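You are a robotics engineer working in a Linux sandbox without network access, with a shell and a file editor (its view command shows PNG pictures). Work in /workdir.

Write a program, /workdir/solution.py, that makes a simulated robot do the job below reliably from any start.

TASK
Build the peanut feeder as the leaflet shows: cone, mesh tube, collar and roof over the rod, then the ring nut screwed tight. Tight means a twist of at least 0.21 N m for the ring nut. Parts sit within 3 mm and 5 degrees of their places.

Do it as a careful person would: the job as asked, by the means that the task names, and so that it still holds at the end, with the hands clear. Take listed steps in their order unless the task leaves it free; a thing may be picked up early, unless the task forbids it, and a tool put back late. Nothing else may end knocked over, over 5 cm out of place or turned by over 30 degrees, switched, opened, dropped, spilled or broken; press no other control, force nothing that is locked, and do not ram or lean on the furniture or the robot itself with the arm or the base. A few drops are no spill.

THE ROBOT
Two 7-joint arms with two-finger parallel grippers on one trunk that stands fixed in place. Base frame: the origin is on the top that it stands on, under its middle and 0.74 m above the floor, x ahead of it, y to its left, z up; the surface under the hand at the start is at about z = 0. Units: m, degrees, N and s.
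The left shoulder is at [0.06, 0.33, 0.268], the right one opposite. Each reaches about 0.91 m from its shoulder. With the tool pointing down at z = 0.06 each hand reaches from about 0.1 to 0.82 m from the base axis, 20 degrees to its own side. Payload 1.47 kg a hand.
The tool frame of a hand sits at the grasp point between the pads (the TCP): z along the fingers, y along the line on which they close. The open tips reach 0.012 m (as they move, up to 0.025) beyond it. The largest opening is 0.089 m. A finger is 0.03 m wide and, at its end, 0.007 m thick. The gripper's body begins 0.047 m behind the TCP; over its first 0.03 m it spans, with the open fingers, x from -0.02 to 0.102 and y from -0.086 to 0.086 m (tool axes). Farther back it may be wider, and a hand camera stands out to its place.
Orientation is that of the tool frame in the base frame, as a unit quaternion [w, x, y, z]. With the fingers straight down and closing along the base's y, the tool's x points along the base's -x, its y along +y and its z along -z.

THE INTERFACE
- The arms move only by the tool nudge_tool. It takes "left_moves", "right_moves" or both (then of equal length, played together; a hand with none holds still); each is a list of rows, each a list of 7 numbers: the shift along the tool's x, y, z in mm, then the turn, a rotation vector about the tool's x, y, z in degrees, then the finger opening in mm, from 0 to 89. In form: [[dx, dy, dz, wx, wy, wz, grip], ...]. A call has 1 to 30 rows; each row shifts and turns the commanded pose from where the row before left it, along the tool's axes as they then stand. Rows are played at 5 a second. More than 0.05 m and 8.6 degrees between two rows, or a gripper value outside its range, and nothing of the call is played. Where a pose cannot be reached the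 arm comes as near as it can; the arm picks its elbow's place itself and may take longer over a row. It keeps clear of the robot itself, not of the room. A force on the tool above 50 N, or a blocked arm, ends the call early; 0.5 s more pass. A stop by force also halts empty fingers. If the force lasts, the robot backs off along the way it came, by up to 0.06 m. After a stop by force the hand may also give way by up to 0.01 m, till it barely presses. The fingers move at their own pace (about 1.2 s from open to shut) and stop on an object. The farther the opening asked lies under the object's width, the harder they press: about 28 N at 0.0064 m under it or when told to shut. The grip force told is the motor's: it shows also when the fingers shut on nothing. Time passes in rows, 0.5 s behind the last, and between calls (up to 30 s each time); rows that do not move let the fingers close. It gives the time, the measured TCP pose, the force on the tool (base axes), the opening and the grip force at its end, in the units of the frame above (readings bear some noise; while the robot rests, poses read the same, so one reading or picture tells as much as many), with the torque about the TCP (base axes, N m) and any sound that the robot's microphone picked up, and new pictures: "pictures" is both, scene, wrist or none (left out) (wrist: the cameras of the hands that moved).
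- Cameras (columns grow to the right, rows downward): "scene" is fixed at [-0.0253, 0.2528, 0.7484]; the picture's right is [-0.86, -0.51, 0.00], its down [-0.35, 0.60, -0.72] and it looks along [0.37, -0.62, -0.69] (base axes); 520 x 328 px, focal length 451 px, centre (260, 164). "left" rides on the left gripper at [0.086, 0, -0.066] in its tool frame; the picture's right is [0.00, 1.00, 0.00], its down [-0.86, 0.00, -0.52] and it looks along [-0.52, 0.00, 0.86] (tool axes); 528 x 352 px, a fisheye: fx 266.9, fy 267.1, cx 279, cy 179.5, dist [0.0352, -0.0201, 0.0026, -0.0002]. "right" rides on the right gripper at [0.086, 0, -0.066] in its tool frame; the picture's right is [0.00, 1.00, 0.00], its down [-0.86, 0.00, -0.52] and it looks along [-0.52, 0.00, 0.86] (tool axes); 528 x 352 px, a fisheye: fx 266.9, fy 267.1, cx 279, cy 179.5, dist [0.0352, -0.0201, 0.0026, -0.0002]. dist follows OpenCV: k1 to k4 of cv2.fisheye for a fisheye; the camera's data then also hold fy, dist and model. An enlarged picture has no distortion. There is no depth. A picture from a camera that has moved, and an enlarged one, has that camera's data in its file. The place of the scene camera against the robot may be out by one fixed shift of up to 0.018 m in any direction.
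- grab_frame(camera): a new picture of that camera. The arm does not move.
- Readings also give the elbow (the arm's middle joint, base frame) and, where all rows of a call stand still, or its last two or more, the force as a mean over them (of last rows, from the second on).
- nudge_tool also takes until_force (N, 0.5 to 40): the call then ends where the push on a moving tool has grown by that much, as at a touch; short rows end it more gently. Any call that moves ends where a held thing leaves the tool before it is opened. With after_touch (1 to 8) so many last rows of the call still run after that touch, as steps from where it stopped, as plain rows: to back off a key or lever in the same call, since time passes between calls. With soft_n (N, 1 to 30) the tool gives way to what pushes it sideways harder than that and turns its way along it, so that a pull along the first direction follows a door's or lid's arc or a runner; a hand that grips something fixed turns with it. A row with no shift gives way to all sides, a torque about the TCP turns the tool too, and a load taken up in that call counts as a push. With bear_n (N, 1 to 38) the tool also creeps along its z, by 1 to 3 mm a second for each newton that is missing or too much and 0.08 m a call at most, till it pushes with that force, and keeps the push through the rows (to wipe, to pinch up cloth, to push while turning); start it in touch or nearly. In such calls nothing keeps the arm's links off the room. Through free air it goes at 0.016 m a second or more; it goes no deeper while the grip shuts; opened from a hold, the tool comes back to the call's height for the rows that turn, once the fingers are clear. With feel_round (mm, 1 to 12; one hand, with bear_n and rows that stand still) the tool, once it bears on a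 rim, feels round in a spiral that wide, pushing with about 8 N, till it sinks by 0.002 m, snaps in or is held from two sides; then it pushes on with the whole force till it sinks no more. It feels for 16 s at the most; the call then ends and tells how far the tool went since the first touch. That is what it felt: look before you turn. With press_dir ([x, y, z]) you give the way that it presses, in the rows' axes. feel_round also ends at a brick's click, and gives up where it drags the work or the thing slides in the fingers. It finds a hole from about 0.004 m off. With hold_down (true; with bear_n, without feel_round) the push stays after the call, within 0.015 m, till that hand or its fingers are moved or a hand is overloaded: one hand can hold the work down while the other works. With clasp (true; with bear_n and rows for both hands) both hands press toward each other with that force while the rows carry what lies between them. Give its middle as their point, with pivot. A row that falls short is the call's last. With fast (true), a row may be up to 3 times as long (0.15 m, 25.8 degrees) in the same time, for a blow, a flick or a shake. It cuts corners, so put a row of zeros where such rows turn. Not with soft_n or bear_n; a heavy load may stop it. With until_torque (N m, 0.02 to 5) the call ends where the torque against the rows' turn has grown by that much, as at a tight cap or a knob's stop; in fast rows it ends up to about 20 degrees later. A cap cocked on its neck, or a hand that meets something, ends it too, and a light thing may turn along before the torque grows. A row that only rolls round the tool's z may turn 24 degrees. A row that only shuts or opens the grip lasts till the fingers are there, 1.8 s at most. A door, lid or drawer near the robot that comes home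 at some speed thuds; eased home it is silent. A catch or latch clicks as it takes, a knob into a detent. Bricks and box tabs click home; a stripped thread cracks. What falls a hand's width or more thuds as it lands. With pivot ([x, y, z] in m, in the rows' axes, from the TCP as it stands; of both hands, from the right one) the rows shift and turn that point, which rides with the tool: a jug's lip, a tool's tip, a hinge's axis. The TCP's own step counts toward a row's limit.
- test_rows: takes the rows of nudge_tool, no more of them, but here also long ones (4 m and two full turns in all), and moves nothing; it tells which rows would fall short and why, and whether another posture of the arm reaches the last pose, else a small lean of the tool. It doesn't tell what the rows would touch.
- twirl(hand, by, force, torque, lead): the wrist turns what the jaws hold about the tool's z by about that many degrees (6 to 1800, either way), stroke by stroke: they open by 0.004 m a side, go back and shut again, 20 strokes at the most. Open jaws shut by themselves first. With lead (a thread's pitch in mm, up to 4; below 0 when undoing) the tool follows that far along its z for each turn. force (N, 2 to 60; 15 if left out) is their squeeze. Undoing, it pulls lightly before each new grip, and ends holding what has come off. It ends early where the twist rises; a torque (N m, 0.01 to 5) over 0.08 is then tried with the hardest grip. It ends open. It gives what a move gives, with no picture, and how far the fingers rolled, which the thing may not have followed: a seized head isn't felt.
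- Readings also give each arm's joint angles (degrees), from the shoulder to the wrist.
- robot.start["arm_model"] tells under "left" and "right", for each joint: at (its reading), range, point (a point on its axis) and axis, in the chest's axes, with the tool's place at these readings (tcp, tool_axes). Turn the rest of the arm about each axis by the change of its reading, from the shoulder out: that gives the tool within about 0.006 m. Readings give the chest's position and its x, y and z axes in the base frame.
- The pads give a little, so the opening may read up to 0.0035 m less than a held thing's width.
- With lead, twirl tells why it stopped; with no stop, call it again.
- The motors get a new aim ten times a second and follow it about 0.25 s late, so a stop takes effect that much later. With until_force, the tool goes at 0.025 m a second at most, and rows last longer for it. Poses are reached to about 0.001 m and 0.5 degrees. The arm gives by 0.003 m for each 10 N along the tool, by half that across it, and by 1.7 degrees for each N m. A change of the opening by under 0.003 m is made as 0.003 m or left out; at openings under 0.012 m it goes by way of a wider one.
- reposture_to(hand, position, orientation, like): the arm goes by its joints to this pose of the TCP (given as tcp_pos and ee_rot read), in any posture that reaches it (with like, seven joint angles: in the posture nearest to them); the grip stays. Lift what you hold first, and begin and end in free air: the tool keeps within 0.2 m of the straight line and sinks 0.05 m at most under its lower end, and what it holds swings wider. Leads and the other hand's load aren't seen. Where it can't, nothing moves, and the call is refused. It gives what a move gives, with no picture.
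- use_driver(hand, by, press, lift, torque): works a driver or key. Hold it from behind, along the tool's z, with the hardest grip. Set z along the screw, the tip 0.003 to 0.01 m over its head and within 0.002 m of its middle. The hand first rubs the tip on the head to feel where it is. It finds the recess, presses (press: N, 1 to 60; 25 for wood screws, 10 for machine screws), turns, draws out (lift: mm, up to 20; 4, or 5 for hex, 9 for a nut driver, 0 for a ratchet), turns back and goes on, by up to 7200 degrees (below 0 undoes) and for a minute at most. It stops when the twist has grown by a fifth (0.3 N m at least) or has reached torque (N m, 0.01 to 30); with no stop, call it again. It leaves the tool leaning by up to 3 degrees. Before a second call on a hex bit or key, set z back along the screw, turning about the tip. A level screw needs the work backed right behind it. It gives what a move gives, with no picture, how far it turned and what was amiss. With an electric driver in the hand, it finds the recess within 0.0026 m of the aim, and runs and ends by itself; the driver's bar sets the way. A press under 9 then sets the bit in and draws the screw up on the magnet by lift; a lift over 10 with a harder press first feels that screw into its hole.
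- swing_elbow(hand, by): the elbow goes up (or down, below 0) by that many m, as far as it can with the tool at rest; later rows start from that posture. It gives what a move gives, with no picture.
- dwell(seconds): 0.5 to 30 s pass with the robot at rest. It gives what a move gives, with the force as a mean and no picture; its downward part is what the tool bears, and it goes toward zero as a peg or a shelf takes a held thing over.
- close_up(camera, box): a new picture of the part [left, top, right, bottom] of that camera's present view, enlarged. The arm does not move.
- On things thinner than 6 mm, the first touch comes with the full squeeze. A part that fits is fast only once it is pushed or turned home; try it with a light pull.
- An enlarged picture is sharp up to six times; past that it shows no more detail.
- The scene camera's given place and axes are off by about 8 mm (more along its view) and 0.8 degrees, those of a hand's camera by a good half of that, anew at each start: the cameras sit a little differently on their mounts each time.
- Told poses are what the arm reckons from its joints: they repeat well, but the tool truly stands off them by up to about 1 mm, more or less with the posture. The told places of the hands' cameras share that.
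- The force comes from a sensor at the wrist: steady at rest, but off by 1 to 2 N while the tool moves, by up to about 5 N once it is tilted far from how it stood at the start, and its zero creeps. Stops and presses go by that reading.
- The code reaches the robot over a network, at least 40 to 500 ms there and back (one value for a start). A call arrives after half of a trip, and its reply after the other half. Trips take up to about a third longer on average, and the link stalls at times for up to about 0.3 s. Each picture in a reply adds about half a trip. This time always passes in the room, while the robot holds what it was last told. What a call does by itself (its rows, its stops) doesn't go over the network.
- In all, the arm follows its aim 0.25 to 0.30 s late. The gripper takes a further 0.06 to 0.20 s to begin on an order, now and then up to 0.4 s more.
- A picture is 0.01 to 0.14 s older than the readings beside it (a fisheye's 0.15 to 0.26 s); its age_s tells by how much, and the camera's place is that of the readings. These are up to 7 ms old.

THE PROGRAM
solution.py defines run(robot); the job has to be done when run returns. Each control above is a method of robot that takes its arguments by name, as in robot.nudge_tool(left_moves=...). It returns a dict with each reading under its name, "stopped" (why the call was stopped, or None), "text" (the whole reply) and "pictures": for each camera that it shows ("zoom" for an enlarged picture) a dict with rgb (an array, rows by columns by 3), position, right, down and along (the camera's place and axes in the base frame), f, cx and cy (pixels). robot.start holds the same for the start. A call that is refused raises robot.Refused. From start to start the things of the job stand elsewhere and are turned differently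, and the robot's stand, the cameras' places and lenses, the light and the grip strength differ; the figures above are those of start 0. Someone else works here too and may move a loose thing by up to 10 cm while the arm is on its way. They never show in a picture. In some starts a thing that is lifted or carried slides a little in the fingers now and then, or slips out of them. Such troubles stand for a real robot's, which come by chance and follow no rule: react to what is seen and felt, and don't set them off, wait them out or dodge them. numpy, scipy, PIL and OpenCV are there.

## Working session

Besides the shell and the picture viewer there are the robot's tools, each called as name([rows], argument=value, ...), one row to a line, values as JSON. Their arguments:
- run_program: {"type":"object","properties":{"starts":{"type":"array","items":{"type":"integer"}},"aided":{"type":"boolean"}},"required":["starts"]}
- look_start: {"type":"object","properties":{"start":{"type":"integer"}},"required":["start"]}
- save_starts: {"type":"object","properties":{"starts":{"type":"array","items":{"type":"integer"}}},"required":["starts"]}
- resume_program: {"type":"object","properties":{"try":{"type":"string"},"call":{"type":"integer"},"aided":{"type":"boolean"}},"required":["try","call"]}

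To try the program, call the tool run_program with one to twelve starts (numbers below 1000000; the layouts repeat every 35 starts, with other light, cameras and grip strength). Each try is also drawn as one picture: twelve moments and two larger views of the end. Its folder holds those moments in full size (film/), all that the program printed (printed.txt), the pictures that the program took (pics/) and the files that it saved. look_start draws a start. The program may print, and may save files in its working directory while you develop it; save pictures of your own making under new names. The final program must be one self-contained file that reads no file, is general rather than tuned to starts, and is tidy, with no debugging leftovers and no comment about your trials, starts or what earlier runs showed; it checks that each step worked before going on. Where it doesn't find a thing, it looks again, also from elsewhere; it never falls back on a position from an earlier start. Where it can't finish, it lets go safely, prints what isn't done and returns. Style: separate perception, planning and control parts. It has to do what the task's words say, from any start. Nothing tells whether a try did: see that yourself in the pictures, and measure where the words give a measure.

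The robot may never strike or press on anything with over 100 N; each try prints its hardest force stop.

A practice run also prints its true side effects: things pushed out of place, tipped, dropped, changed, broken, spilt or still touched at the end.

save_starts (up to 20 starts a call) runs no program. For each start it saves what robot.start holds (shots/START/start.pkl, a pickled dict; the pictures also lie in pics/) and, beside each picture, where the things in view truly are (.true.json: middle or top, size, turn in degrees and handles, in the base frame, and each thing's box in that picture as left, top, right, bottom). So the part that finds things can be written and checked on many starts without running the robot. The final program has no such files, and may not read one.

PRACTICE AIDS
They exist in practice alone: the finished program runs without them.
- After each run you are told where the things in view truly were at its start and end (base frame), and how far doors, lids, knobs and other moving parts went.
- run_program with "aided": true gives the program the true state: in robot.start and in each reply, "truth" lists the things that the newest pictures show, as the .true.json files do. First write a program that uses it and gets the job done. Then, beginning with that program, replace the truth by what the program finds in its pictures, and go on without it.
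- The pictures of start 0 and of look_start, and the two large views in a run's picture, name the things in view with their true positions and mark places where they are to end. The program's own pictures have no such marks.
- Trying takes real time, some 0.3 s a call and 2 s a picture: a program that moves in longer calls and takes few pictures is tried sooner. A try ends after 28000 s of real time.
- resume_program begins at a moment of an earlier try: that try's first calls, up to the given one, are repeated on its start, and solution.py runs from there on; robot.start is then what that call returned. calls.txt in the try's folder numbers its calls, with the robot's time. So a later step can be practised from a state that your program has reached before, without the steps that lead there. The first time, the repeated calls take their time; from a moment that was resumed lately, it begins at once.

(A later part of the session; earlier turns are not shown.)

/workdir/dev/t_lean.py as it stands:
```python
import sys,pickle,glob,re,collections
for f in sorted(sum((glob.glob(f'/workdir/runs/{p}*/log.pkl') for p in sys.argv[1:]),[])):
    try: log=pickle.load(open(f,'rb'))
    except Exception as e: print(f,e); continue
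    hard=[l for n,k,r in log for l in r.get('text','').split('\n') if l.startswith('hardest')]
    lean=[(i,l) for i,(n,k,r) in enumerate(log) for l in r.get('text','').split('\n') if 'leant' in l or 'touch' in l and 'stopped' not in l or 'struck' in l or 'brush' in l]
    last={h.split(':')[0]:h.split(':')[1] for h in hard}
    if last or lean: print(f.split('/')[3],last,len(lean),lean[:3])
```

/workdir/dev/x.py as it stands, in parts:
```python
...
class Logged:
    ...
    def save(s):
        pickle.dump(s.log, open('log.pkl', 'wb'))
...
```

```bash
cd /workdir; grep -n -E "PRINT|route to|fit |mount|stopped in|room" runs/052_start755/dbg.txt | head -120 | cut -c1-200
```

```text
2:[1] route to [259.0, -584.0, 367.0, -90.0, -31.0, 0.0] cost 0.0 min 0.0 total 0.1  cpu 0
6:[5] fit <lambda> collar [365.9, -669.4, -0.2] match 0.92 
7:[6] fit <lambda> ring nut [459.3, -608.7, 11.5] match 0.75 
8:[6] route to [321.0, -367.0, 367.0, 0.0, -31.0, 0.0] cost 0.0 min 0.0 total 0.1  cpu 2
12:[10] fit <lambda> dish [370.6, -474.3, -0.2] match 0.97 
13:[11] fit <lambda> mesh tube [386.1, -301.8, -0.2] match 0.80 
14:[11] route to [281.0, -79.0, 367.0, 90.0, -31.0, 0.0] cost 0.0 min 0.0 total 0.1  cpu 4
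18:[14] room -0.793 0.735 [([0.53, 0.2], 0), ([0.495, -0.275], 2)]
19:[14] route to [267.0, -580.0, 212.0, 45.0, -30.0, 0.0] cost 0.4 min 0.4 total 0.6  cpu 4
23:[17] fit <lambda> dish [372.0, -478.2, -0.2] match 0.83 
24:[17] route to [352.0, -470.0, 257.0, -25.0, 0.0, 0.0] cost 0.0 min 0.0 total 0.1  cpu 5
28:[20] fit <lambda> dish [368.5, -470.6, -0.1] match 0.84 
29:[20] route to [331.0, -551.0, 243.0, -115.0, 25.0, 0.0] cost 0.0 min 0.0 total 0.1  cpu 6
33:[23] fit <lambda> dish [380.6, -463.7, -0.0] match 0.78 
34:[23] fit calibrate dish [377.1, -475.6, -0.1] match 0.72 
35:[23] mount [1.6, -5.8, -12.1] [ 0.17 -0.56 -0.01] sd [0.35 0.51 0.42 0.07 0.06 0.11]
36:[23] fit calibrate collar [367.1, -675.4, 0.1] match 0.92 
37:[23] fit calibrate ring nut [461.8, -614.2, 11.7] match 0.75 
38:[23] fit calibrate dish [383.6, -462.7, 0.1] match 0.80 
39:[23] fit calibrate mesh tube [393.3, -300.5, -0.2] match 0.81 
40:[23] room -0.798 0.745 [([0.545, 0.22], 0), ([0.505, -0.27], 4)]
41:[23] route to [162.0, -660.0, 299.0, -51.0, 0.0, 0.0] cost 0.4 min 0.4 total 0.5  cpu 9
45:[27] fit <lambda> cone [232.5, -236.5, 0.0] match 0.94 
46:[28] fit <lambda> roof [159.4, -481.9, 0.4] match 0.85 
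47:[28] route to [366.0, -201.0, 196.0, 15.0, 42.0, 0.0] cost 0.7 min 0.7 total 0.8  cpu 15
53:[35] fit <lambda> cone [231.8, -235.0, -0.1] match 0.91 
59:[40] route to [224.0, -551.0, 239.0, -150.0, 42.0, 0.0] cost 0.4 min 0.4 total 0.6  cpu 17
64:[45] fit <lambda> dish [385.3, -464.3, 0.1] match 0.43 
65:[45] route to [381.0, -467.0, 233.0, -150.0, 42.0, 0.0] cost 0.0 min 0.0 total 0.1  cpu 18
69:[49] fit measure_over_rod cone [386.6, -464.4, 188.4] match 0.84 
70:[49] fit measure_over_rod dish [385.8, -463.5, 0.1] match 0.37 
73:[53]    nudge lower<lower_to_seat<thread 14 {'until_force': 7} t 99.0 p [380.7, -465.7, 204.5] F [-1.1, -0.7, 1.3] Tz 0.03 w 17.7 stopped in row 9 (right hand): the force on the tool changed by as 
75:[55] fit measure_over_rod cone [385.5, -463.4, 177.3] match 0.84 
76:[55] fit measure_over_rod dish [387.3, -463.9, 0.1] match 0.32 
79:[59]    nudge lower<lower_to_seat<thread 14 {'until_force': 7} t 106.2 p [380.7, -466.9, 204.4] F [-1.1, -0.7, 1.6] Tz 0.02 w 17.7 stopped in row 9 (right hand): the force on the tool changed by as
81:[61] fit measure_over_rod cone [385.7, -464.2, 177.0] match 0.88 
82:[61] fit measure_over_rod dish [386.4, -463.5, -0.0] match 0.33 
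85:[65]    nudge lower<lower_to_seat<thread 14 {'until_force': 7} t 113.9 p [381.8, -464.7, 203.7] F [-1.0, -1.0, 1.0] Tz 0.04 w 17.7 stopped in row 11 (right hand): the force on the tool changed by a
87:[66] PRINT Trying again to put on the cone: the cone stops +152.5 mm from its seat.
89:[67] route to [221.0, -556.0, 233.0, -150.0, 44.0, 0.0] cost 0.4 min 0.4 total 0.5  cpu 24
92:[70] fit <lambda> dish [382.0, -465.8, 0.1] match 0.46 
93:[70] route to [376.0, -468.0, 233.0, -150.0, 44.0, 1.0] cost 0.0 min 0.0 total 0.1  cpu 25
97:[74] fit measure_over_rod cone [381.0, -467.0, 187.7] match 0.75 
98:[74] fit measure_over_rod dish [382.0, -465.5, 0.0] match 0.37 
101:[78]    nudge lower<lower_to_seat<thread 13 {'until_force': 7} t 129.4 p [375.4, -468.3, 203.9] F [-1.3, -0.8, 1.6] Tz 0.03 w 17.7 stopped in row 9 (right hand): the force on the tool changed by a
103:[80] fit measure_over_rod cone [381.3, -465.4, 176.6] match 0.74 
104:[80] fit measure_over_rod dish [382.4, -466.3, -0.0] match 0.33 
107:[84]    nudge lower<lower_to_seat<thread 13 {'until_force': 7} t 136.6 p [374.4, -470.1, 203.6] F [-1.2, -0.8, 1.3] Tz 0.03 w 17.1 stopped in row 9 (right hand): the force on the tool changed by a
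109:[86] fit measure_over_rod cone [380.0, -467.0, 176.8] match 0.76 
110:[86] fit measure_over_rod dish [382.2, -466.1, -0.0] match 0.40 
113:[90]    nudge lower<lower_to_seat<thread 13 {'until_force': 7} t 143.6 p [376.2, -468.8, 203.4] F [-1.2, -0.7, 1.4] Tz 0.03 w 17.1 stopped in row 9 (right hand): the force on the tool changed by a
115:[91] PRINT Trying again to put on the cone: the cone stops +152.7 mm from its seat.
117:[92] route to [107.0, -634.0, 234.0, -195.0, 40.0, 0.0] cost 2.3 min 2.3 total 2.4  cpu 30
123:[98]    nudge lower<lay_aside<put_on 30 {'until_force': 3} t 164.9 p [106.5, -633.4, 50.7] F [-0.6, 0.3, 0.4] Tz -0.01 w 17.1 stopped in row 26 (right hand): the force on the tool changed by as mu
126:[100] route to [103.0, -611.0, 299.0, -81.0, 0.0, 0.0] cost 0.0 min 0.0 total 0.2  cpu 30
130:[104] fit <lambda> cone [110.2, -636.3, 0.2] match 0.98 
131:[104] fit <lambda> cone [106.1, -650.8, 21.4] match 0.16 
132:[104] fit <lambda> cone [111.7, -640.4, 32.9] match 0.32 
133:[104] fit <lambda> cone [109.9, -638.6, 10.8] match 0.74 
134:[104] fit <lambda> cone [110.8, -638.8, 10.8] match 0.70 
135:[104] fit <lambda> cone [110.4, -638.4, 10.4] match 0.88 
136:[104] fit <lambda> cone [111.2, -639.3, 10.6] match 0.54 
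137:[104] fit <lambda> cone [109.8, -644.8, 33.8] match 0.48 
138:[104] fit <lambda> cone [111.7, -640.6, 33.4] match 0.48 
139:[104] fit <lambda> cone [112.4, -643.2, 31.2] match 0.52 
140:[104] fit <lambda> cone [110.0, -639.5, 10.3] match 0.51 
141:[104] fit <lambda> cone [109.7, -644.0, 31.4] match 0.52 
142:[104] route to [248.0, -636.0, 196.0, 0.0, 42.0, 0.0] cost 0.7 min 0.7 total 0.8  cpu 40
147:[110] fit <lambda> cone [112.0, -635.5, 0.3] match 0.74 
153:[115] route to [296.0, -513.0, 235.0, -150.0, 31.0, 0.0] cost 0.9 min 0.4 total 1.2  cpu 42
158:[120] fit <lambda> dish [385.5, -464.1, -0.1] match 0.42 
159:[120] route to [380.0, -467.0, 233.0, -150.0, 43.0, 0.0] cost 0.0 min 0.0 total 0.0  cpu 42
163:[124] fit measure_over_rod cone [386.6, -464.3, 187.5] match 0.78 
164:[124] fit measure_over_rod dish [385.9, -463.4, 0.1] match 0.35 
167:[128]    nudge lower<lower_to_seat<thread 14 {'until_force': 7} t 225.1 p [380.1, -466.1, 204.8] F [-1.1, -0.7, 1.9] Tz 0.03 w 17.7 stopped in row 9 (right hand): the force on the tool changed by 
169:[130] fit measure_over_rod cone [385.4, -463.9, 177.1] match 0.84 
170:[130] fit measure_over_rod dish [385.8, -464.3, -0.1] match 0.37 
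173:[134]    nudge lower<lower_to_seat<thread 14 {'until_force': 7} t 232.7 p [378.9, -467.5, 204.7] F [-0.9, -0.9, 1.4] Tz 0.03 w 17.7 stopped in row 11 (right hand): the force on the tool changed by
175:[136] fit measure_over_rod cone [384.3, -464.4, 177.1] match 0.82 
176:[136] fit measure_over_rod dish [386.6, -463.9, 0.1] match 0.37 
179:[140]    nudge lower<lower_to_seat<thread 13 {'until_force': 7} t 239.8 p [381.7, -465.6, 204.5] F [-1.1, -0.6, 1.8] Tz 0.0 w 17.7 stopped in row 9 (right hand): the force on the tool changed by a
181:[141] PRINT Trying again to put on the cone: the cone stops +153.1 mm from its seat.
183:[142] route to [223.0, -555.0, 235.0, -150.0, 43.0, 0.0] cost 0.4 min 0.4 total 0.5  cpu 48
186:[145] fit <lambda> dish [382.9, -465.3, 0.1] match 0.41 
187:[145] route to [377.0, -468.0, 233.0, -150.0, 43.0, -1.0] cost 0.0 min 0.0 total 0.1  cpu 50
191:[149] fit measure_over_rod cone [382.1, -466.5, 188.0] match 0.81 
192:[149] fit measure_over_rod dish [382.9, -465.2, 0.0] match 0.35 
195:[153]    nudge lower<lower_to_seat<thread 14 {'until_force': 7} t 255.8 p [377.7, -468.6, 204.5] F [-1.3, -0.4, 1.7] Tz -0.02 w 17.7 stopped in row 10 (right hand): the force on the tool changed b
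197:[155] fit measure_over_rod cone [383.1, -464.3, 176.8] match 0.84 
198:[155] fit measure_over_rod dish [383.5, -465.2, 0.0] match 0.35 
201:[159]    nudge lower<lower_to_seat<thread 13 {'until_force': 7} t 263.0 p [376.9, -469.1, 204.3] F [-0.8, -0.9, 1.5] Tz 0.03 w 17.7 stopped in row 10 (right hand): the force on the tool changed by
203:[161] fit measure_over_rod cone [382.5, -465.7, 177.4] match 0.84 
204:[161] fit measure_over_rod dish [383.6, -464.9, -0.0] match 0.37 
207:[165]    nudge lower<lower_to_seat<thread 14 {'until_force': 7} t 270.1 p [379.4, -467.0, 204.4] F [-1.0, -0.7, 1.8] Tz 0.02 w 17.7 stopped in row 10 (right hand): the force on the tool changed by
209:[166] PRINT Trying again to put on the cone: the cone stops +153.3 mm from its seat.
211:[167] route to [103.0, -632.0, 233.0, -195.0, 45.0, 0.0] cost 1.9 min 1.9 total 2.1  cpu 55
214:[169] route to [43.0, -604.0, 233.0, -180.0, 45.0, 0.0] cost 2.0 min 1.9 total 3.7 JOINTS [[-71, -43, -37, 157, 24, 58, 82], [-90, -28, -22, 148, 27, 75, 63], [-110, -23, -14, 145, 32, 85, 48]] cp
220:[175]    nudge lower<lay_aside<put_on 30 {'until_force': 3} t 295.6 p [42.6, -604.3, 47.6] F [-0.5, -0.3, 1.1] Tz 0.0 w 17.7 stopped in row 23 (right hand): the force on the tool changed by as muc
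223:[177] route to [48.0, -581.0, 299.0, -92.0, 0.0, 0.0] cost 0.8 min 0.8 total 1.0  cpu 57
227:[181] fit <lambda> cone [49.3, -606.1, 0.3] match 0.98 
228:[181] fit <lambda> cone [52.8, -620.4, 21.2] match 0.14 
229:[181] fit <lambda> cone [50.4, -610.8, 32.9] match 0.34 
230:[181] fit <lambda> cone [49.6, -608.4, 11.0] match 0.71 
231:[181] fit <lambda> cone [48.7, -608.6, 11.0] match 0.68 
232:[181] fit <lambda> cone [49.3, -608.4, 10.8] match 0.77 
233:[181] fit <lambda> cone [48.3, -609.1, 10.7] match 0.50 
234:[181] fit <lambda> cone [48.0, -610.5, 33.5] match 0.48 
235:[181] fit <lambda> cone [49.7, -610.5, 33.7] match 0.48 
236:[181] fit <lambda> cone [49.6, -609.3, 10.4] match 0.49 
237:[181] fit <lambda> cone [50.2, -613.4, 31.2] match 0.54 
238:[181] fit <lambda> cone [47.4, -613.5, 31.3] match 0.53 
239:[181] route to [182.0, -642.0, 196.0, -15.0, 42.0, 0.0] cost 0.7 min 0.7 total 0.8  cpu 64
244:[187] fit <lambda> cone [53.4, -610.2, 0.3] match 0.13 
245:[188] fit <lambda> cone [89.5, -646.0, 0.3] match 0.68 
246:[188] fit <lambda> cone [115.5, -658.5, 21.8] match 0.14 
247:[188] fit <lambda> cone [99.7, -643.2, 32.9] match 0.13 
248:[188] fit <lambda> cone [112.5, -649.4, 16.3] match 0.19 
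249:[188] fit <lambda> cone [126.3, -650.3, 23.3] match 0.10 
250:[188] fit <lambda> cone [111.5, -650.9, 16.8] match 0.05 
251:[188] fit <lambda> cone [113.1, -645.6, 16.0] match 0.15 
```

```bash
cd /workdir && python3 dev/t_lean.py 052 2>&1 | tail -30; ls runs/052_start755/pics | head -80 | tr '\n' ' '
```

```text
000_left.json 000_left.png 000_right.json 000_right.png 000_scene.json 000_scene.png 005_right.json 005_right.png 006_zoom.json 006_zoom.png 007_zoom.json 007_zoom.png 011_right.json 011_right.png 012_zoom.json 012_zoom.png 013_zoom.json 013_zoom.png 017_right.json 017_right.png 021_zoom.json 021_zoom.png 025_zoom.json 025_zoom.png 029_zoom.json 029_zoom.png 033_right.json 033_right.png 034_zoom.json 034_zoom.png 035_zoom.json 035_zoom.png 041_right.json 041_right.png 045_zoom.json 045_zoom.png 057_right.json 057_right.png 058_zoom.json 058_zoom.png 063_zoom.json 063_zoom.png 070_zoom.json 070_zoom.png 077_zoom.json 077_zoom.png 086_right.json 086_right.png 087_zoom.json 087_zoom.png 092_zoom.json 092_zoom.png 099_zoom.json 099_zoom.png 106_zoom.json 106_zoom.png 126_right.json 126_right.png 127_zoom.json 127_zoom.png 133_right.json 133_right.png 135_zoom.json 135_zoom.png 146_right.json 146_right.png 147_zoom.json 147_zoom.png 151_zoom.json 151_zoom.png 158_zoom.json 158_zoom.png 164_zoom.json 164_zoom.png 173_right.json 173_right.png 174_zoom.json 174_zoom.png 178_zoom.json 178_zoom.png 
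```

```bash
cd /workdir && grep -n -E "PRINT|fit <lambda> dish|fit measure|stopped in" runs/052_start755/dbg.txt | sed -n '50,140p' | cut -c1-150; for r in runs/052_* runs/051_* runs/047_* runs/045_*; do echo "$r $(grep -E ' mount ' $r/dbg.txt | cut -d' ' -f2- | cut -c1-60) $(grep -m1 'fit calibrate dish' $r/dbg.txt | sed 's/.*match/match/')"; done
```

```text
220:[175]    nudge lower<lay_aside<put_on 30 {'until_force': 3} t 295.6 p [42.6, -604.3, 47.6] F [-0.5, -0.3, 1.1] Tz 0.0 w 17.7 stopped in row 23 (ri
268:[199] fit <lambda> dish [385.4, -463.8, -0.1] match 0.42 
273:[203] fit measure_over_rod cone [386.9, -464.2, 187.3] match 0.89 
274:[203] fit measure_over_rod dish [385.5, -462.9, 0.0] match 0.36 
277:[207]    nudge lower<lower_to_seat<thread 13 {'until_force': 7} t 359.4 p [380.3, -466.2, 203.8] F [-1.0, -0.9, 1.6] Tz -0.01 w 17.1 stopped in ro
279:[209] fit measure_over_rod cone [384.1, -463.9, 176.5] match 0.86 
280:[209] fit measure_over_rod dish [385.3, -463.1, -0.1] match 0.34 
283:[213]    nudge lower<lower_to_seat<thread 14 {'until_force': 7} t 366.4 p [378.3, -466.5, 203.8] F [-1.0, -0.7, 1.5] Tz -0.01 w 17.1 stopped in ro
285:[215] fit measure_over_rod cone [383.6, -463.3, 176.6] match 0.87 
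286:[215] fit measure_over_rod dish [385.6, -463.0, -0.0] match 0.32 
289:[219]    nudge lower<lower_to_seat<thread 13 {'until_force': 7} t 373.8 p [381.1, -465.0, 203.7] F [-1.1, -0.4, 1.7] Tz -0.01 w 16.8 stopped in ro
291:[220] PRINT Trying again to put on the cone: the cone stops +152.9 mm from its seat.
296:[224] fit <lambda> dish [382.0, -465.1, 0.2] match 0.46 
301:[228] fit measure_over_rod cone [381.2, -466.5, 187.6] match 0.76 
302:[228] fit measure_over_rod dish [382.0, -465.0, 0.0] match 0.38 
305:[232]    nudge lower<lower_to_seat<thread 14 {'until_force': 7} t 390.1 p [375.7, -467.6, 203.9] F [-1.3, -0.6, 2.1] Tz 0.0 w 16.8 stopped in row 
307:[234] fit measure_over_rod cone [382.5, -464.8, 176.6] match 0.78 
308:[234] fit measure_over_rod dish [382.1, -465.3, -0.0] match 0.35 
311:[238]    nudge lower<lower_to_seat<thread 14 {'until_force': 7} t 397.4 p [373.8, -469.0, 204.0] F [-1.4, -0.9, 1.7] Tz 0.01 w 16.8 stopped in row
313:[240] fit measure_over_rod cone [380.8, -466.0, 177.3] match 0.82 
314:[240] fit measure_over_rod dish [381.9, -464.9, -0.0] match 0.38 
317:[244]    nudge lower<lower_to_seat<thread 13 {'until_force': 7} t 404.4 p [376.7, -467.3, 203.7] F [-1.5, -0.7, 1.8] Tz -0.01 w 16.8 stopped in ro
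319:[245] PRINT Trying again to put on the cone: the cone stops +153.2 mm from its seat.
327:[252]    nudge lower<lay_aside<put_on 30 {'until_force': 3} t 426.1 p [42.5, -605.2, 46.7] F [-0.8, -0.6, 1.3] Tz 0.05 w 16.8 stopped in row 25 (r
363:[275] fit <lambda> dish [385.5, -463.9, -0.1] match 0.42 
368:[279] fit measure_over_rod cone [386.0, -464.3, 187.3] match 0.88 
369:[279] fit measure_over_rod dish [385.6, -463.2, 0.0] match 0.34 
372:[283]    nudge lower<lower_to_seat<thread 13 {'until_force': 7} t 485.6 p [380.4, -466.5, 205.3] F [-1.4, -1.1, 1.7] Tz 0.0 w 16.8 stopped in row 
374:[285] fit measure_over_rod cone [385.9, -463.5, 176.7] match 0.93 
375:[285] fit measure_over_rod dish [386.4, -463.4, 0.1] match 0.34 
378:[289]    nudge lower<lower_to_seat<thread 14 {'until_force': 7} t 492.9 p [379.7, -467.1, 204.9] F [-1.1, -1.3, 1.2] Tz 0.04 w 16.8 stopped in row
380:[291] fit measure_over_rod cone [385.4, -463.7, 176.8] match 0.91 
381:[291] fit measure_over_rod dish [386.7, -463.2, -0.1] match 0.35 
384:[295]    nudge lower<lower_to_seat<thread 13 {'until_force': 7} t 500.4 p [382.0, -465.1, 205.1] F [-1.5, -0.5, 1.7] Tz -0.01 w 16.8 stopped in ro
386:[296] PRINT Trying again to put on the cone: the cone stops +153.3 mm from its seat.
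391:[300] fit <lambda> dish [383.1, -464.7, -0.0] match 0.44 
396:[304] fit measure_over_rod cone [383.1, -466.2, 187.5] match 0.87 
397:[304] fit measure_over_rod dish [385.1, -464.0, 0.2] match 0.39 
400:[308]    nudge lower<lower_to_seat<thread 13 {'until_force': 7} t 516.5 p [380.2, -466.7, 204.9] F [-1.3, -1.0, 2.1] Tz 0.01 w 16.8 stopped in row
402:[310] fit measure_over_rod cone [384.5, -463.7, 176.3] match 0.91 
403:[310] fit measure_over_rod dish [386.0, -463.6, 0.1] match 0.31 
406:[314]    nudge lower<lower_to_seat<thread 14 {'until_force': 7} t 524.1 p [378.7, -467.9, 205.1] F [-1.2, -1.0, 1.8] Tz 0.01 w 16.8 stopped in row
408:[316] fit measure_over_rod cone [384.4, -464.3, 176.5] match 0.91 
409:[316] fit measure_over_rod dish [386.2, -463.6, -0.0] match 0.32 
412:[320]    nudge lower<lower_to_seat<thread 13 {'until_force': 7} t 530.9 p [381.4, -466.1, 205.0] F [-1.4, -0.7, 2.0] Tz 0.0 w 16.8 stopped in row 
414:[321] PRINT Trying again to put on the cone: the cone stops +153.4 mm from its seat.
422:[328]    nudge lower<lay_aside<put_on 30 {'until_force': 3} t 552.3 p [44.1, -605.1, 48.2] F [-0.8, -0.5, 1.4] Tz 0.02 w 16.8 stopped in row 23 (r
458:[351] fit <lambda> dish [385.8, -464.3, -0.1] match 0.42 
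463:[355] fit measure_over_rod cone [386.6, -464.3, 187.4] match 0.86 
464:[355] fit measure_over_rod dish [385.7, -463.3, 0.0] match 0.36 
467:[359]    nudge lower<lower_to_seat<thread 13 {'until_force': 7} t 613.9 p [381.5, -466.1, 204.6] F [-1.3, -0.7, 2.2] Tz 0.0 w 16.8 stopped in row 
469:[361] fit measure_over_rod cone [386.3, -463.6, 177.0] match 0.87 
470:[361] fit measure_over_rod dish [386.5, -464.4, -0.0] match 0.34 
473:[365]    nudge lower<lower_to_seat<thread 14 {'until_force': 7} t 621.3 p [380.6, -466.9, 204.4] F [-1.2, -0.9, 1.8] Tz 0.02 w 16.8 stopped in row
475:[367] fit measure_over_rod cone [384.3, -465.0, 177.2] match 0.89 
476:[367] fit measure_over_rod dish [386.6, -464.4, -0.0] match 0.34 
479:[371]    nudge lower<lower_to_seat<thread 13 {'until_force': 7} t 628.3 p [383.4, -465.2, 204.8] F [-1.3, -1.0, 2.1] Tz 0.01 w 16.8 stopped in row
481:[372] PRINT Trying again to put on the cone: the cone stops +153.8 mm from its seat.
486:[376] fit <lambda> dish [381.9, -472.9, -0.2] match 0.83 
491:[380] fit measure_over_rod cone [382.0, -473.0, 186.8] match 0.92 
492:[380] fit measure_over_rod dish [379.8, -472.5, -0.1] match 0.68 
495:[384]    nudge lower<lower_to_seat<thread 13 {'until_force': 7} t 644.5 p [375.3, -475.4, 204.4] F [-1.7, -1.4, 2.2] Tz -0.02 w 16.8 stopped in ro
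497:[386] fit measure_over_rod cone [379.3, -472.3, 177.5] match 0.92 
498:[386] fit measure_over_rod dish [376.9, -475.8, -0.7] match 0.73 
503:[392]    nudge lower<lower_to_seat<thread 9 {'until_force': 7} t 660.9 p [371.3, -479.6, 51.1] F [-1.5, -0.7, 2.0] Tz -0.05 w 16.8 stopped in row 
509:[396] fit measure_on_feeder dish [377.5, -477.4, 0.2] match 0.85 
510:[396] fit measure_on_feeder cone [377.5, -478.0, 4.4] match 0.95 
525:[410] fit <lambda> dish [376.5, -478.5, -0.7] match 0.82 
530:[414] fit measure_over_rod mesh tube [377.6, -478.5, 187.5] match 0.60 
531:[414] fit measure_over_rod dish [375.9, -478.7, -0.2] match 0.75 
535:[419]    nudge lower<lower_to_seat<thread 16 {'until_force': 7} t 710.2 p [373.1, -478.8, 113.5] F [-0.6, 0.2, 1.3] Tz -0.03 w 56.1 stopped in row
541:[423] fit measure_on_feeder dish [377.3, -477.6, 0.1] match 0.83 
542:[423] fit measure_on_feeder mesh tube [376.9, -478.5, 4.1] match 0.56 
556:[436] fit <lambda> dish [376.1, -478.6, 0.0] match 0.81 
561:[440] fit measure_over_rod collar [376.3, -478.3, 188.1] match 0.93 
562:[440] fit measure_over_rod dish [376.1, -478.1, 0.1] match 0.85 
567:[446]    nudge lower<lower_to_seat<thread 10 {'until_force': 7} t 755.7 p [382.1, -477.1, 147.0] F [-0.4, -0.1, 1.0] Tz -0.05 w 17.7 stopped in ro
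573:[450] fit measure_on_feeder dish [376.8, -478.8, 0.2] match 0.82 
574:[450] fit measure_on_feeder collar [376.7, -478.7, 106.4] match 0.92 
591:[466] fit <lambda> dish [375.7, -479.5, 0.0] match 0.80 
596:[470] fit measure_over_rod roof [377.4, -479.3, 188.6] match 0.94 
597:[470] fit measure_over_rod dish [375.7, -478.4, -0.1] match 0.72 
602:[476]    nudge lower<lower_to_seat<thread 10 {'until_force': 7} t 807.7 p [376.3, -477.7, 163.4] F [-1.3, 1.0, 1.3] Tz -0.02 w 24.0 stopped in row
608:[480] fit measure_on_feeder dish [376.8, -478.8, -0.0] match 0.97 
609:[480] fit measure_on_feeder roof [376.8, -478.7, 114.4] match 0.93 
617:[488]    nudge reach_in<pick<fetch 10 {'until_force': 3} t 830.7 p [444.8, -606.1, 26.4] F [-0.8, 0.0, 1.4] Tz -0.04 w 43.2 stopped in row 10 (rig
624:[494] fit <lambda> dish [376.4, -479.6, 0.0] match 0.92 
630:[499] fit measure_over_rod ring nut [376.1, -479.6, 188.6] match 0.96 
631:[499] fit measure_over_rod dish [377.1, -476.5, -0.3] match 0.62 
634:[503]    nudge lower<lower_to_seat<thread 19 {'until_force': 4} t 853.7 p [381.9, -456.5, 165.5] F [-1.5, 3.7, 0.0] Tz 0.14 w 30.0 stopped in row 
641:[508] fit measure_on_feeder dish [376.6, -479.1, -0.1] match 0.89 
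runs/052_start738 mount [0.0, 1.0, -7.9] [-0.02  0.59 -0.49] sd [0.3  0.63 0.4 match 0.81 
runs/052_start741 mount [4.2, 3.8, 2.0] [-0.33 -0.1   0.32] sd [0.26 0.45 0.39 match 0.83 
runs/052_start745 mount [1.9, -1.1, 5.8] [-0.03 -0.64  0.06] sd [0.28 0.37 0.3 match 0.87 
runs/052_start748 mount [3.4, 4.0, -5.1] [ 0.46  0.67 -0.58] sd [0.33 0.41 0.4 match 0.81 
runs/052_start751 mount [-0.1, -1.2, -1.4] [-0.17  0.02 -0.32] sd [0.34 0.42 0 match 0.76 
runs/052_start755 mount [1.6, -5.8, -12.1] [ 0.17 -0.56 -0.01] sd [0.35 0.51 0 match 0.72 
runs/052_start758 mount [-0.8, -4.5, -4.2] [ 0.06 -0.17  0.2 ] sd [0.26 0.48 0 match 0.76 
runs/052_start760 mount [-4.3, -3.2, -6.2] [ 0.15 -0.51 -0.09] sd [0.29 0.4  0 match 0.85 
runs/052_start763 mount [4.0, 1.1, 13.6] [ 0.06  0.22 -0.28] sd [0.3  0.4  0.3 match 0.75 
runs/052_start766 mount [-5.5, 1.0, -0.5] [-0.02  0.18  0.15] sd [0.35 0.45 0. match 0.80 
runs/052_start767 mount [-1.2, 5.1, -4.4] [ 0.22  0.02 -0.14] sd [0.31 0.46 0. match 0.84 
runs/052_start768 mount [-1.4, -0.4, 8.0] [-0.1   0.16  0.25] sd [0.29 0.38 0. match 0.76 
runs/051_start197 mount [-0.8, 3.4, -5.6] [-0.12  0.35  0.15] sd [0.36 0.47 0. match 0.80 
runs/051_start701 mount [-0.8, 4.4, 11.3] [ 0.79  0.23 -0.  ] sd [0.35 0.49 0. match 0.77 
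runs/051_start704 mount [0.9, -0.5, 4.7] [0.45 0.18 0.17] sd [0.34 0.45 0.39 0 match 0.75 
runs/051_start707 mount [-1.7, 1.1, -1.6] [ 0.28  0.02 -0.31] sd [0.31 0.43 0. match 0.80 
runs/051_start709 mount [4.5, -2.3, -9.0] [ 0.01 -0.34  0.24] sd [0.29 0.4  0. match 0.74 
runs/051_start711 mount [1.1, -2.0, 7.1] [ 0.23  0.22 -0.6 ] sd [0.3  0.39 0.3 match 0.79 
runs/051_start715 mount [5.8, 3.8, 0.1] [-0.11  0.04 -0.29] sd [0.28 0.39 0.38 match 0.80 
runs/051_start718 mount [-4.4, -4.0, -10.1] [ 0.44 -0.33 -0.03] sd [0.3  0.4   match 0.80 
runs/051_start721 mount [-1.7, -2.6, -4.0] [-0.35  0.23 -0.19] sd [0.37 0.49 0 match 0.81 
runs/051_start724 mount [0.9, 2.1, 6.3] [-0.06 -0.28  0.2 ] sd [0.29 0.41 0.38 match 0.76 
runs/051_start726 mount [4.9, 2.5, -12.7] [ 0.02  0.02 -0.73] sd [0.29 0.42 0. match 0.81 
runs/051_start730 mount [-0.1, 2.6, 6.8] [-0.36  0.19 -0.06] sd [0.34 0.46 0.3 match 0.74 
runs/047_start127 mount [3.1, 2.8, -4.0] [-0.31  0.17 -0.27] sd [0.34 0.44 0.4 match 0.80 
runs/047_start152 mount [-2.3, -2.5, -12.2] [ 0.22  0.51 -0.54] sd [0.3  0.52  match 0.78 
runs/047_start154 mount [3.8, -1.8, -3.9] [-0.24 -0.46  0.58] sd [0.33 0.41 0. match 0.69 
runs/047_start162 mount [-1.5, 0.3, 4.0] [-0.19 -0.29  0.23] sd [0.42 0.48 0.4 match 0.83 
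runs/047_start164 mount [-0.3, -2.3, -0.3] [-0.16  0.25 -0.03] sd [0.3  0.61 0 match 0.79 
runs/047_start197  
runs/045_start105 mount [-1.9, 2.8, -2.0] [-0.51  0.12 -0.48] sd [0.29 0.4  0. match 0.78 
runs/045_start107 mount [4.6, -2.2, -2.9] [-0.5   0.28  0.24] sd [0.3  0.38 0. match 0.83 
runs/045_start110 mount [-4.9, 2.8, 3.0] [ 0.06  0.14 -0.12] sd [0.35 0.46 0.3 match 0.72 
runs/045_start113 mount [3.1, 2.3, 0.7] [-0.42 -0.14  0.02] sd [0.28 0.38 0.38 match 0.82 
runs/045_start117 mount [1.4, -2.6, -3.2] [-0.19 -0.11  0.13] sd [0.28 0.47 0. match 0.79 
runs/045_start119 mount [-1.0, -0.6, 2.6] [-0.11 -0.04  0.02] sd [0.32 0.41 0. match 0.67 
runs/045_start122 mount [0.4, -4.0, 2.3] [-0.34 -0.02  0.12] sd [0.35 0.41 0.3 match 0.78 
runs/045_start124 mount [-4.4, 3.7, 3.5] [-0.07 -0.3   0.27] sd [0.29 0.36 0.3 match 0.85 
runs/045_start127 mount [3.0, 2.7, -3.9] [-0.38  0.18 -0.22] sd [0.3  0.44 0.4 match 0.80 
runs/045_start132 mount [1.1, -2.3, -2.1] [-0.05  0.1  -0.31] sd [0.29 0.42 0. match 0.81 
runs/045_start134 mount [1.0, 5.0, -2.3] [-0.55 -0.04 -0.14] sd [0.28 0.51 0.4 match 0.76 
runs/045_start139 mount [1.9, -3.6, 1.3] [-0.3   0.09 -0.74] sd [0.3  0.38 0.3 match 0.79 
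```

```bash
cd /workdir && python3 - <<'E'
from PIL import Image
d='runs/052_start755/pics/'
fs=['012_zoom','021_zoom','025_zoom','029_zoom','058_zoom','063_zoom']
im=Image.new('RGB',(1500,1000))
for i,f in enumerate(fs):
    a=Image.open(d+f+'.png').resize((500,500)); im.paste(a,(500*(i%3),500*(i//3)))
im.save('/tmp/m.png')
E
cat src/30_fit.py
```

```text
# ----------------------------------------------------------------------------------------------
# Perception: fitting outlines to pictures
# ----------------------------------------------------------------------------------------------

@dataclass
class Thing:
    """Shapes, each at a height above a common place, whose place a fit may change.

    `doubt` says by how much: three shifts and three turns, about the axes `axes`. After a fit,
    `match` (0 to 1) tells how well every picture bears out the silhouette that it shows best.
    """
    layers: list
    place: Frame
    doubt: tuple
    axes: np.ndarray = field(default_factory=lambda: np.eye(3))
    measured: tuple = None
    match: float = 0.0
    share_in_view: float = 0.0

    @property
    def matches(self):
        return self.match > self.layers[0][0].GOOD_MATCH

    def bodies(self):
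        return [(shape, self.place @ Frame(height * UP)) for shape, height in self.layers]


def visible_outline(picture, shape, place, fellows, others):
    """The outline without its hidden points, and how much of the silhouette that the `fellows` leave is in view."""
    points, outward, outer = shape.outline(place.inner(picture.camera.p))
    points, outward = place.outer(points), outward @ place.R.T

    def uncovered(bodies):
        hidden = [body.hides(frame.inner(picture.camera.p), frame.inner(points)) for body, frame in bodies]
        return ~np.any(hidden + [np.zeros(len(points), bool)], axis=0)

    bare = uncovered(fellows)
    seen = bare & uncovered(others) & (picture.sample(picture.free, picture.project(points)) > 0.99)
    return points[seen], outward[seen], outer[seen], np.sum(seen & outer) / max(np.sum(bare & outer), 1)


def find_edges(picture, material, uv, normals, outer, reach, pixel):
    """The likeliest edges along each normal: their offsets in pixels, and how clear they are (0 to 1).

    An edge is clear if it runs along the outline and has a calm side, unlike a wire of the mesh;
    on the silhouette, the material should also end there.
    """
    span = max(np.ceil(reach / pixel), 3)
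    offsets = np.arange(-span, span + 0.1, 0.5)

    def sample(image, across, along=0):
        line = uv[:, None] + (offsets + across)[:, None] * normals[:, None]
        return picture.sample(image, line + along * normals[:, None, ::-1] * [1, -1])

    step = np.linalg.norm(sample(picture.smooth, 1) - sample(picture.smooth, -1), axis=-1)
    crossing = np.linalg.norm(sample(picture.smooth, 0, 1) - sample(picture.smooth, 0, -1), axis=-1)
    busy, like = picture.busy(int(0.002 / pixel)), picture.material(material)
    noise = np.hypot(1.4 * crossing, 1.2 * np.minimum(sample(busy, -5), sample(busy, 5)))
    contrast = np.sqrt(np.maximum(step ** 2 - noise ** 2, 0)) / (np.linalg.norm(sample(picture.smooth, 0), axis=-1) + 40)
    ends = np.clip(np.maximum(sample(like, -3), sample(like, -1.5)) - 0.8 * sample(like, 3), 0, 1)
    clear = ramp(np.sqrt(contrast), 0.12, 0.36) * np.where(outer[:, None], 0.5 + 0.5 * ends, 0.6)
    clear *= sample(picture.free, -3) * sample(picture.free, 3)
    before, peak, after = step[:, :-2], step[:, 1:-1], step[:, 2:]
    clear = clear[:, 1:-1] * (peak >= before) * (peak > after)
    exact = offsets[1:-1] + 0.25 * (before - after) / np.minimum(before - 2 * peak + after, -1e-9)
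    best = np.argsort(-clear, axis=1)[:, :5]
    return np.take_along_axis(exact, best, 1), np.take_along_axis(clear, best, 1)


@dataclass
class Edges:
    """Outline points that move by `slopes @ x` pixels, and the edges that each of them may belong to."""
    slopes: np.ndarray
    offsets: np.ndarray
    clear: np.ndarray
    pixel_sizes: np.ndarray
    prior: np.ndarray

    def pixels(self, tolerance):
        return np.maximum(max(tolerance, 2.5e-4) / self.pixel_sizes, 0.6)

    def support(self, guesses, tolerance):
        misses = ((guesses @ self.slopes.T)[..., None] - self.offsets) / self.pixels(tolerance)[:, None]
        return self.clear / (1 + misses ** 2 / 2) ** 2

    def worth(self, guesses, tolerance):
        return self.support(guesses, tolerance).max(axis=2).sum(axis=1) - np.sum(guesses @ self.prior * guesses, axis=1)

    def equations(self, guesses, tolerance):
        """Normal equations that draw each point to its best edge."""
        support = self.support(guesses, tolerance)
        weights = 0.2 * support.max(axis=2) / self.pixels(tolerance) ** 2
        aims = self.offsets[np.arange(len(self.offsets)), support.argmax(axis=2)]
        return self.prior + (self.slopes.T * weights[:, None]) @ self.slopes, ((weights * aims) @ self.slopes)[..., None]

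    def settle(self, guesses, tolerance):
        """Improve the guesses with a shrinking tolerance, dropping the worse ones on the way."""
        for step, tolerance in enumerate(np.geomspace(tolerance, 2.5e-4, 9)):
            guesses = guesses[np.argsort(-self.support(guesses, tolerance).max(axis=2).sum(axis=1))[:max(120 >> step, 6)]]
            guesses = np.linalg.solve(*self.equations(guesses, tolerance))[..., 0]
        return guesses


class Fit:
    """Moves things and the camera's mount till their outlines lie on the pictures' edges.

    Unknowns: the mount (6); for each picture the arm's error (3) and a bias of its edges (1);
    for each thing its place (6). Turns are in radians here.
    """

    def __init__(self, things, pictures, mount, certainty, obstacles=()):
        self.things, self.pictures, self.mount, self.obstacles = things, pictures, mount, list(obstacles)
        self.first_places = [thing.place for thing in things]
        doubts = np.concatenate([np.ones(6)] + [[4e-4] * 3 + [0.25]] * len(pictures)
                                + [np.array(thing.doubt) * np.repeat([1, np.pi / 180], 3) + 1e-6 for thing in things])
        self.prior = np.diag(doubts ** -2.0)
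        self.prior[:6, :6] = certainty
        self.x = np.zeros(len(doubts))
        self.information, self.score = self.prior, 0.0

    def picture_columns(self, k):
        return slice(6 + 4 * k, 10 + 4 * k)

    def thing_columns(self, k):
        first = 6 + 4 * len(self.pictures) + 6 * k
        return slice(first, first + 6)

    @property
    def new_mount(self):
        return self.mount @ Frame(self.x[:3], turn(np.degrees(self.x[3:6])))

    @property
    def new_certainty(self):
        return np.linalg.inv(np.linalg.inv(self.information)[:6, :6])

    def apply(self):
        for k, picture in enumerate(self.pictures):
            picture.camera = (picture.told @ self.new_mount).shifted(self.x[self.picture_columns(k)][:3])
        for k, (thing, first) in enumerate(zip(self.things, self.first_places)):
            shift, spin = self.x[self.thing_columns(k)].reshape(2, 3) @ thing.axes.T
            thing.place = Frame(first.p + shift, turn(np.degrees(spin)) @ first.R)

    def sightings(self, reach):
        """For each outline in each picture: linear equations for its points, and the edges near them."""
        bodies = [(k, shape, frame) for k, thing in enumerate(self.things) for shape, frame in thing.bodies()]
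        for (j, picture), (k, shape, frame) in itertools.product(enumerate(self.pictures), bodies):
            thing, camera = self.things[k], picture.camera
            if thing.measured and shape not in thing.measured:
                continue
            fellows = [(s, f) for i, s, f in bodies if i == k and f is not frame]
            others = [(s, f) for i, s, f in bodies if i != k] + self.obstacles
            points, outward, outer, share = visible_outline(picture, shape, frame, fellows, others)
            if len(points) < 10:
                continue
            uv = picture.project(points)
            normals = unit(picture.project(points + 1e-4 * outward) - uv)
            pixel = picture.pixel_size(frame.p)
            offsets, clear = find_edges(picture, shape.material, uv, normals, outer, reach, pixel)
            slope = np.stack([np.sum((picture.project(points + 1e-5 * e) - uv) * normals, axis=1) / 1e-5
                              for e in np.eye(3)], axis=1)
            A = np.zeros((len(points), len(self.x)))
            A[:, :6] = -np.hstack([slope @ camera.R, np.cross(points - camera.p, slope) @ camera.R])
            A[:, self.thing_columns(k)] = np.hstack([slope @ thing.axes, np.cross(points - thing.place.p, slope) @ thing.axes])
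            A[:, self.picture_columns(j)][:, :3] = -slope
            offsets = offsets + (A @ self.x)[:, None]
            A[:, self.picture_columns(j)][:, 3] = outer
            yield (A, offsets, clear, np.full(len(points), pixel)), (j, k, share, outer)

    def run(self, reach, shifts=()):
        """Search widely, from many first guesses, and then twice more close to the best.

        `shifts` tells, where that is known, how to move each picture's camera so that the outlines fit.
        """
        for k, shift in enumerate(shifts):
            self.x[self.picture_columns(k)][:3] = shift
        matches = np.zeros((len(self.pictures), len(self.things)))
        drawn = np.random.default_rng(0).multivariate_normal(self.x, np.linalg.inv(self.prior), 800, method="cholesky")
        for guesses in (drawn, drawn[:0], drawn[:0]):
            self.apply()
            found = list(self.sightings(reach))
            if not found:
                break
            edges = Edges(*map(np.concatenate, zip(*(rows for rows, _ in found))), self.prior)
            guesses = np.vstack([edges.settle(guesses, 0.08 * reach), edges.settle(self.x[None], 0.25 * reach)])
            worth = edges.worth(guesses, 0)
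            self.x, self.score = guesses[np.argmax(worth)], worth.max() / len(edges.offsets)
            self.information = edges.equations(self.x[None], 0)[0][0]
            reach = max(reach / 4, 0.0015)
        for rows, (j, k, share, outer) in found:
            A, offsets, clear, pixel_sizes = rows
            support = Edges(A, offsets, ramp(clear, 0, 0.5), pixel_sizes, self.prior).support(self.x, 5e-4).max(axis=1)[outer]
            matches[j, k] = max(matches[j, k], support.sum() / max(len(support), 20) * ramp(share, 0.1, 0.25))
            self.things[k].share_in_view = max(self.things[k].share_in_view, share)
        for thing, match in zip(self.things, matches.min(axis=0)):
            thing.match = match
        self.apply()
        return self
```

View /tmp/m.png

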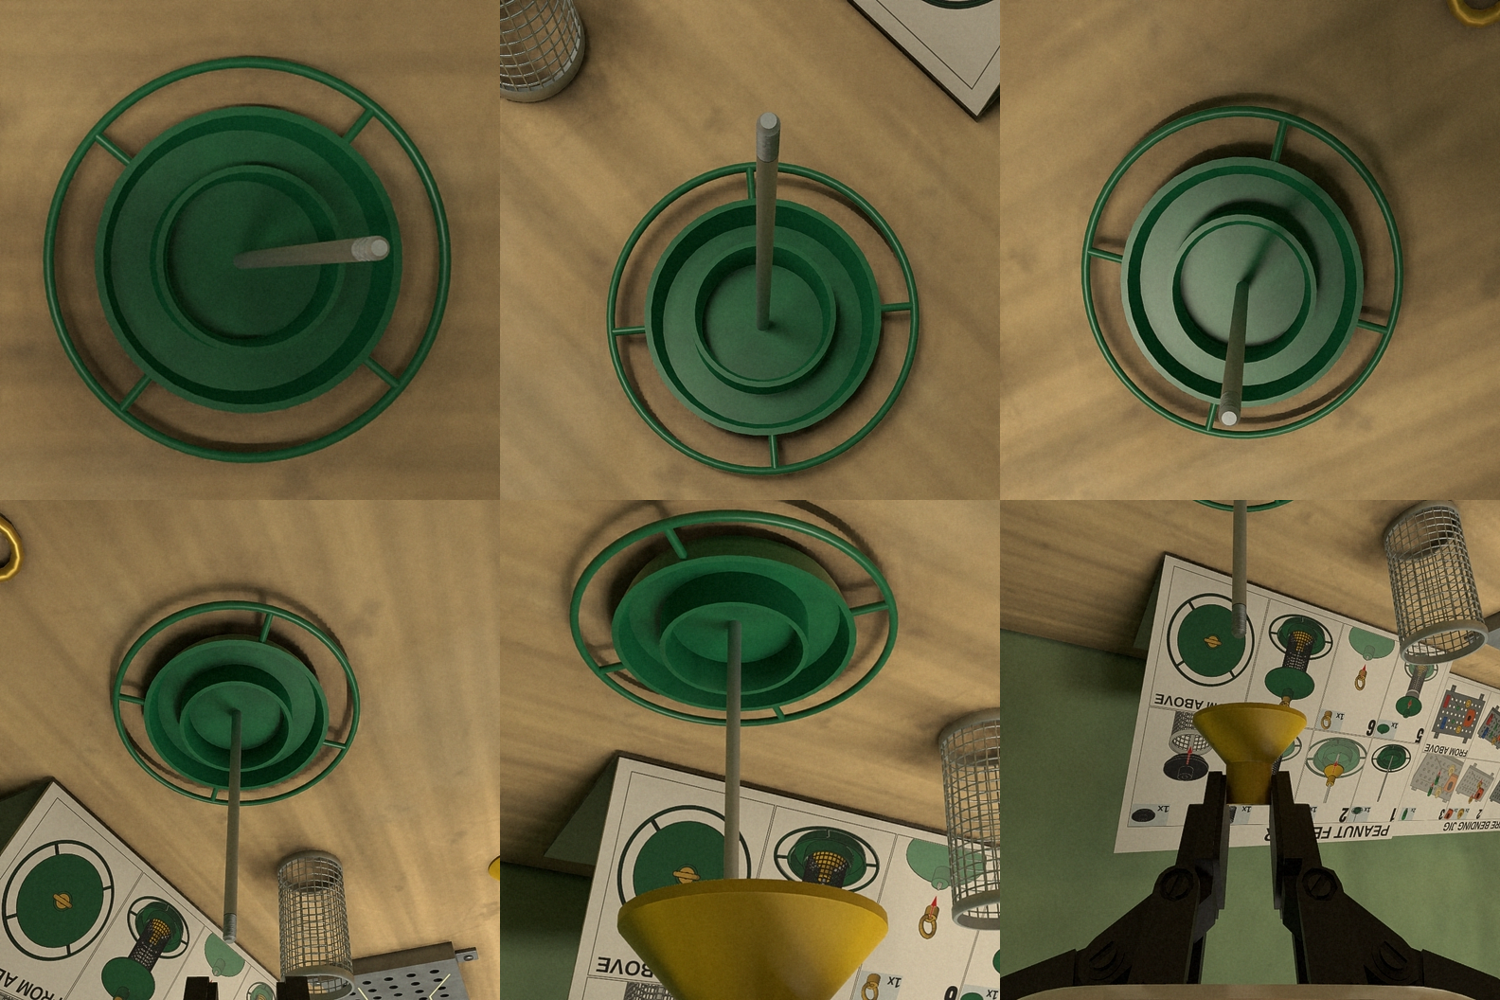

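```bash
cd /workdir && for r in runs/052_* runs/051_7*; do echo "$r $(grep 'fit calibrate dish' $r/dbg.txt | sed 's/.*dish//' | tr '\n' ' ') | min check: $(grep 'fit <lambda> dish' $r/dbg.txt | sed 's/.*match //' | sort | head -3 | tr '\n' ' ') | over rod: $(grep 'fit measure_over_rod dish' $r/dbg.txt | sed 's/.*match //' | sort | head -3 | tr '\n' ' ')"; done; grep -n GOOD_MATCH src/*.py
```

```text
runs/052_start738  [182.8, -183.4, 0.2] match 0.81   [182.9, -182.8, -0.1] match 0.82   | min check: 0.11  0.80  0.80   | over rod: 0.55  0.69  0.75  
runs/052_start741  [298.4, -195.5, 0.0] match 0.83   [298.5, -195.5, 0.0] match 0.87   | min check: 0.06  0.71  0.79   | over rod: 0.72  0.72  0.74  
runs/052_start745  [390.4, -219.5, -0.1] match 0.87   [390.4, -219.9, 0.1] match 0.89   | min check: 0.80  0.81  0.82   | over rod: 0.68  0.69  0.74  
runs/052_start748  [356.4, -471.3, 0.0] match 0.81   [362.7, -472.2, -0.1] match 0.39   | min check: 0.06  0.78  0.79   | over rod: 0.72  0.73  0.76  
runs/052_start751  [360.5, -350.3, 0.1] match 0.76   [360.8, -350.2, -0.0] match 0.77   | min check: 0.06  0.74  0.77   | over rod: 0.62  0.63  0.74  
runs/052_start755  [377.1, -475.6, -0.1] match 0.72   [383.6, -462.7, 0.1] match 0.80   | min check: 0.41  0.42  0.42   | over rod: 0.31  0.32  0.32  
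runs/052_start758  [226.6, -302.6, -0.0] match 0.76   [226.7, -302.5, -0.3] match 0.76   | min check: 0.05  0.69  0.76   | over rod: 0.53  0.56  0.75  
runs/052_start760  [348.3, -165.5, 0.0] match 0.85   [341.1, -164.7, 0.0] match 0.43   | min check: 0.05  0.77  0.81   | over rod: 0.61  0.63  0.70  
runs/052_start763  [403.9, -405.8, 0.0] match 0.75   [407.7, -416.4, 0.2] match 0.40   | min check: 0.06  0.71  0.75   | over rod: 0.63  0.64  0.72  
runs/052_start766  [384.5, -411.6, 0.0] match 0.80   [384.5, -411.7, -0.0] match 0.80   | min check: 0.05  0.76  0.76   | over rod: 0.52  0.61  0.67  
runs/052_start767  [424.1, -364.5, 0.0] match 0.84   [424.1, -364.5, 0.0] match 0.84   | min check: 0.76  0.79  0.82   | over rod: 0.69  0.72  0.78  
runs/052_start768  [411.5, -340.4, 0.1] match 0.76   [411.6, -340.4, 0.2] match 0.77   | min check: 0.07  0.10  0.74   | over rod: 0.54  0.65  0.67  
runs/051_7*  | min check:  | over rod: 
src/10_shapes.py:14:    GOOD_MATCH = 0.4
src/15_parts.py:36:    BAND, GOOD_MATCH = 0.007, 0.3
src/30_fit.py:24:        return self.match > self.layers[0][0].GOOD_MATCHgrep: runs/051_7*/dbg.txt: No such file or directory
grep: runs/051_7*/dbg.txt: No such file or directory
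grep: runs/051_7*/dbg.txt: No such file or directory
```

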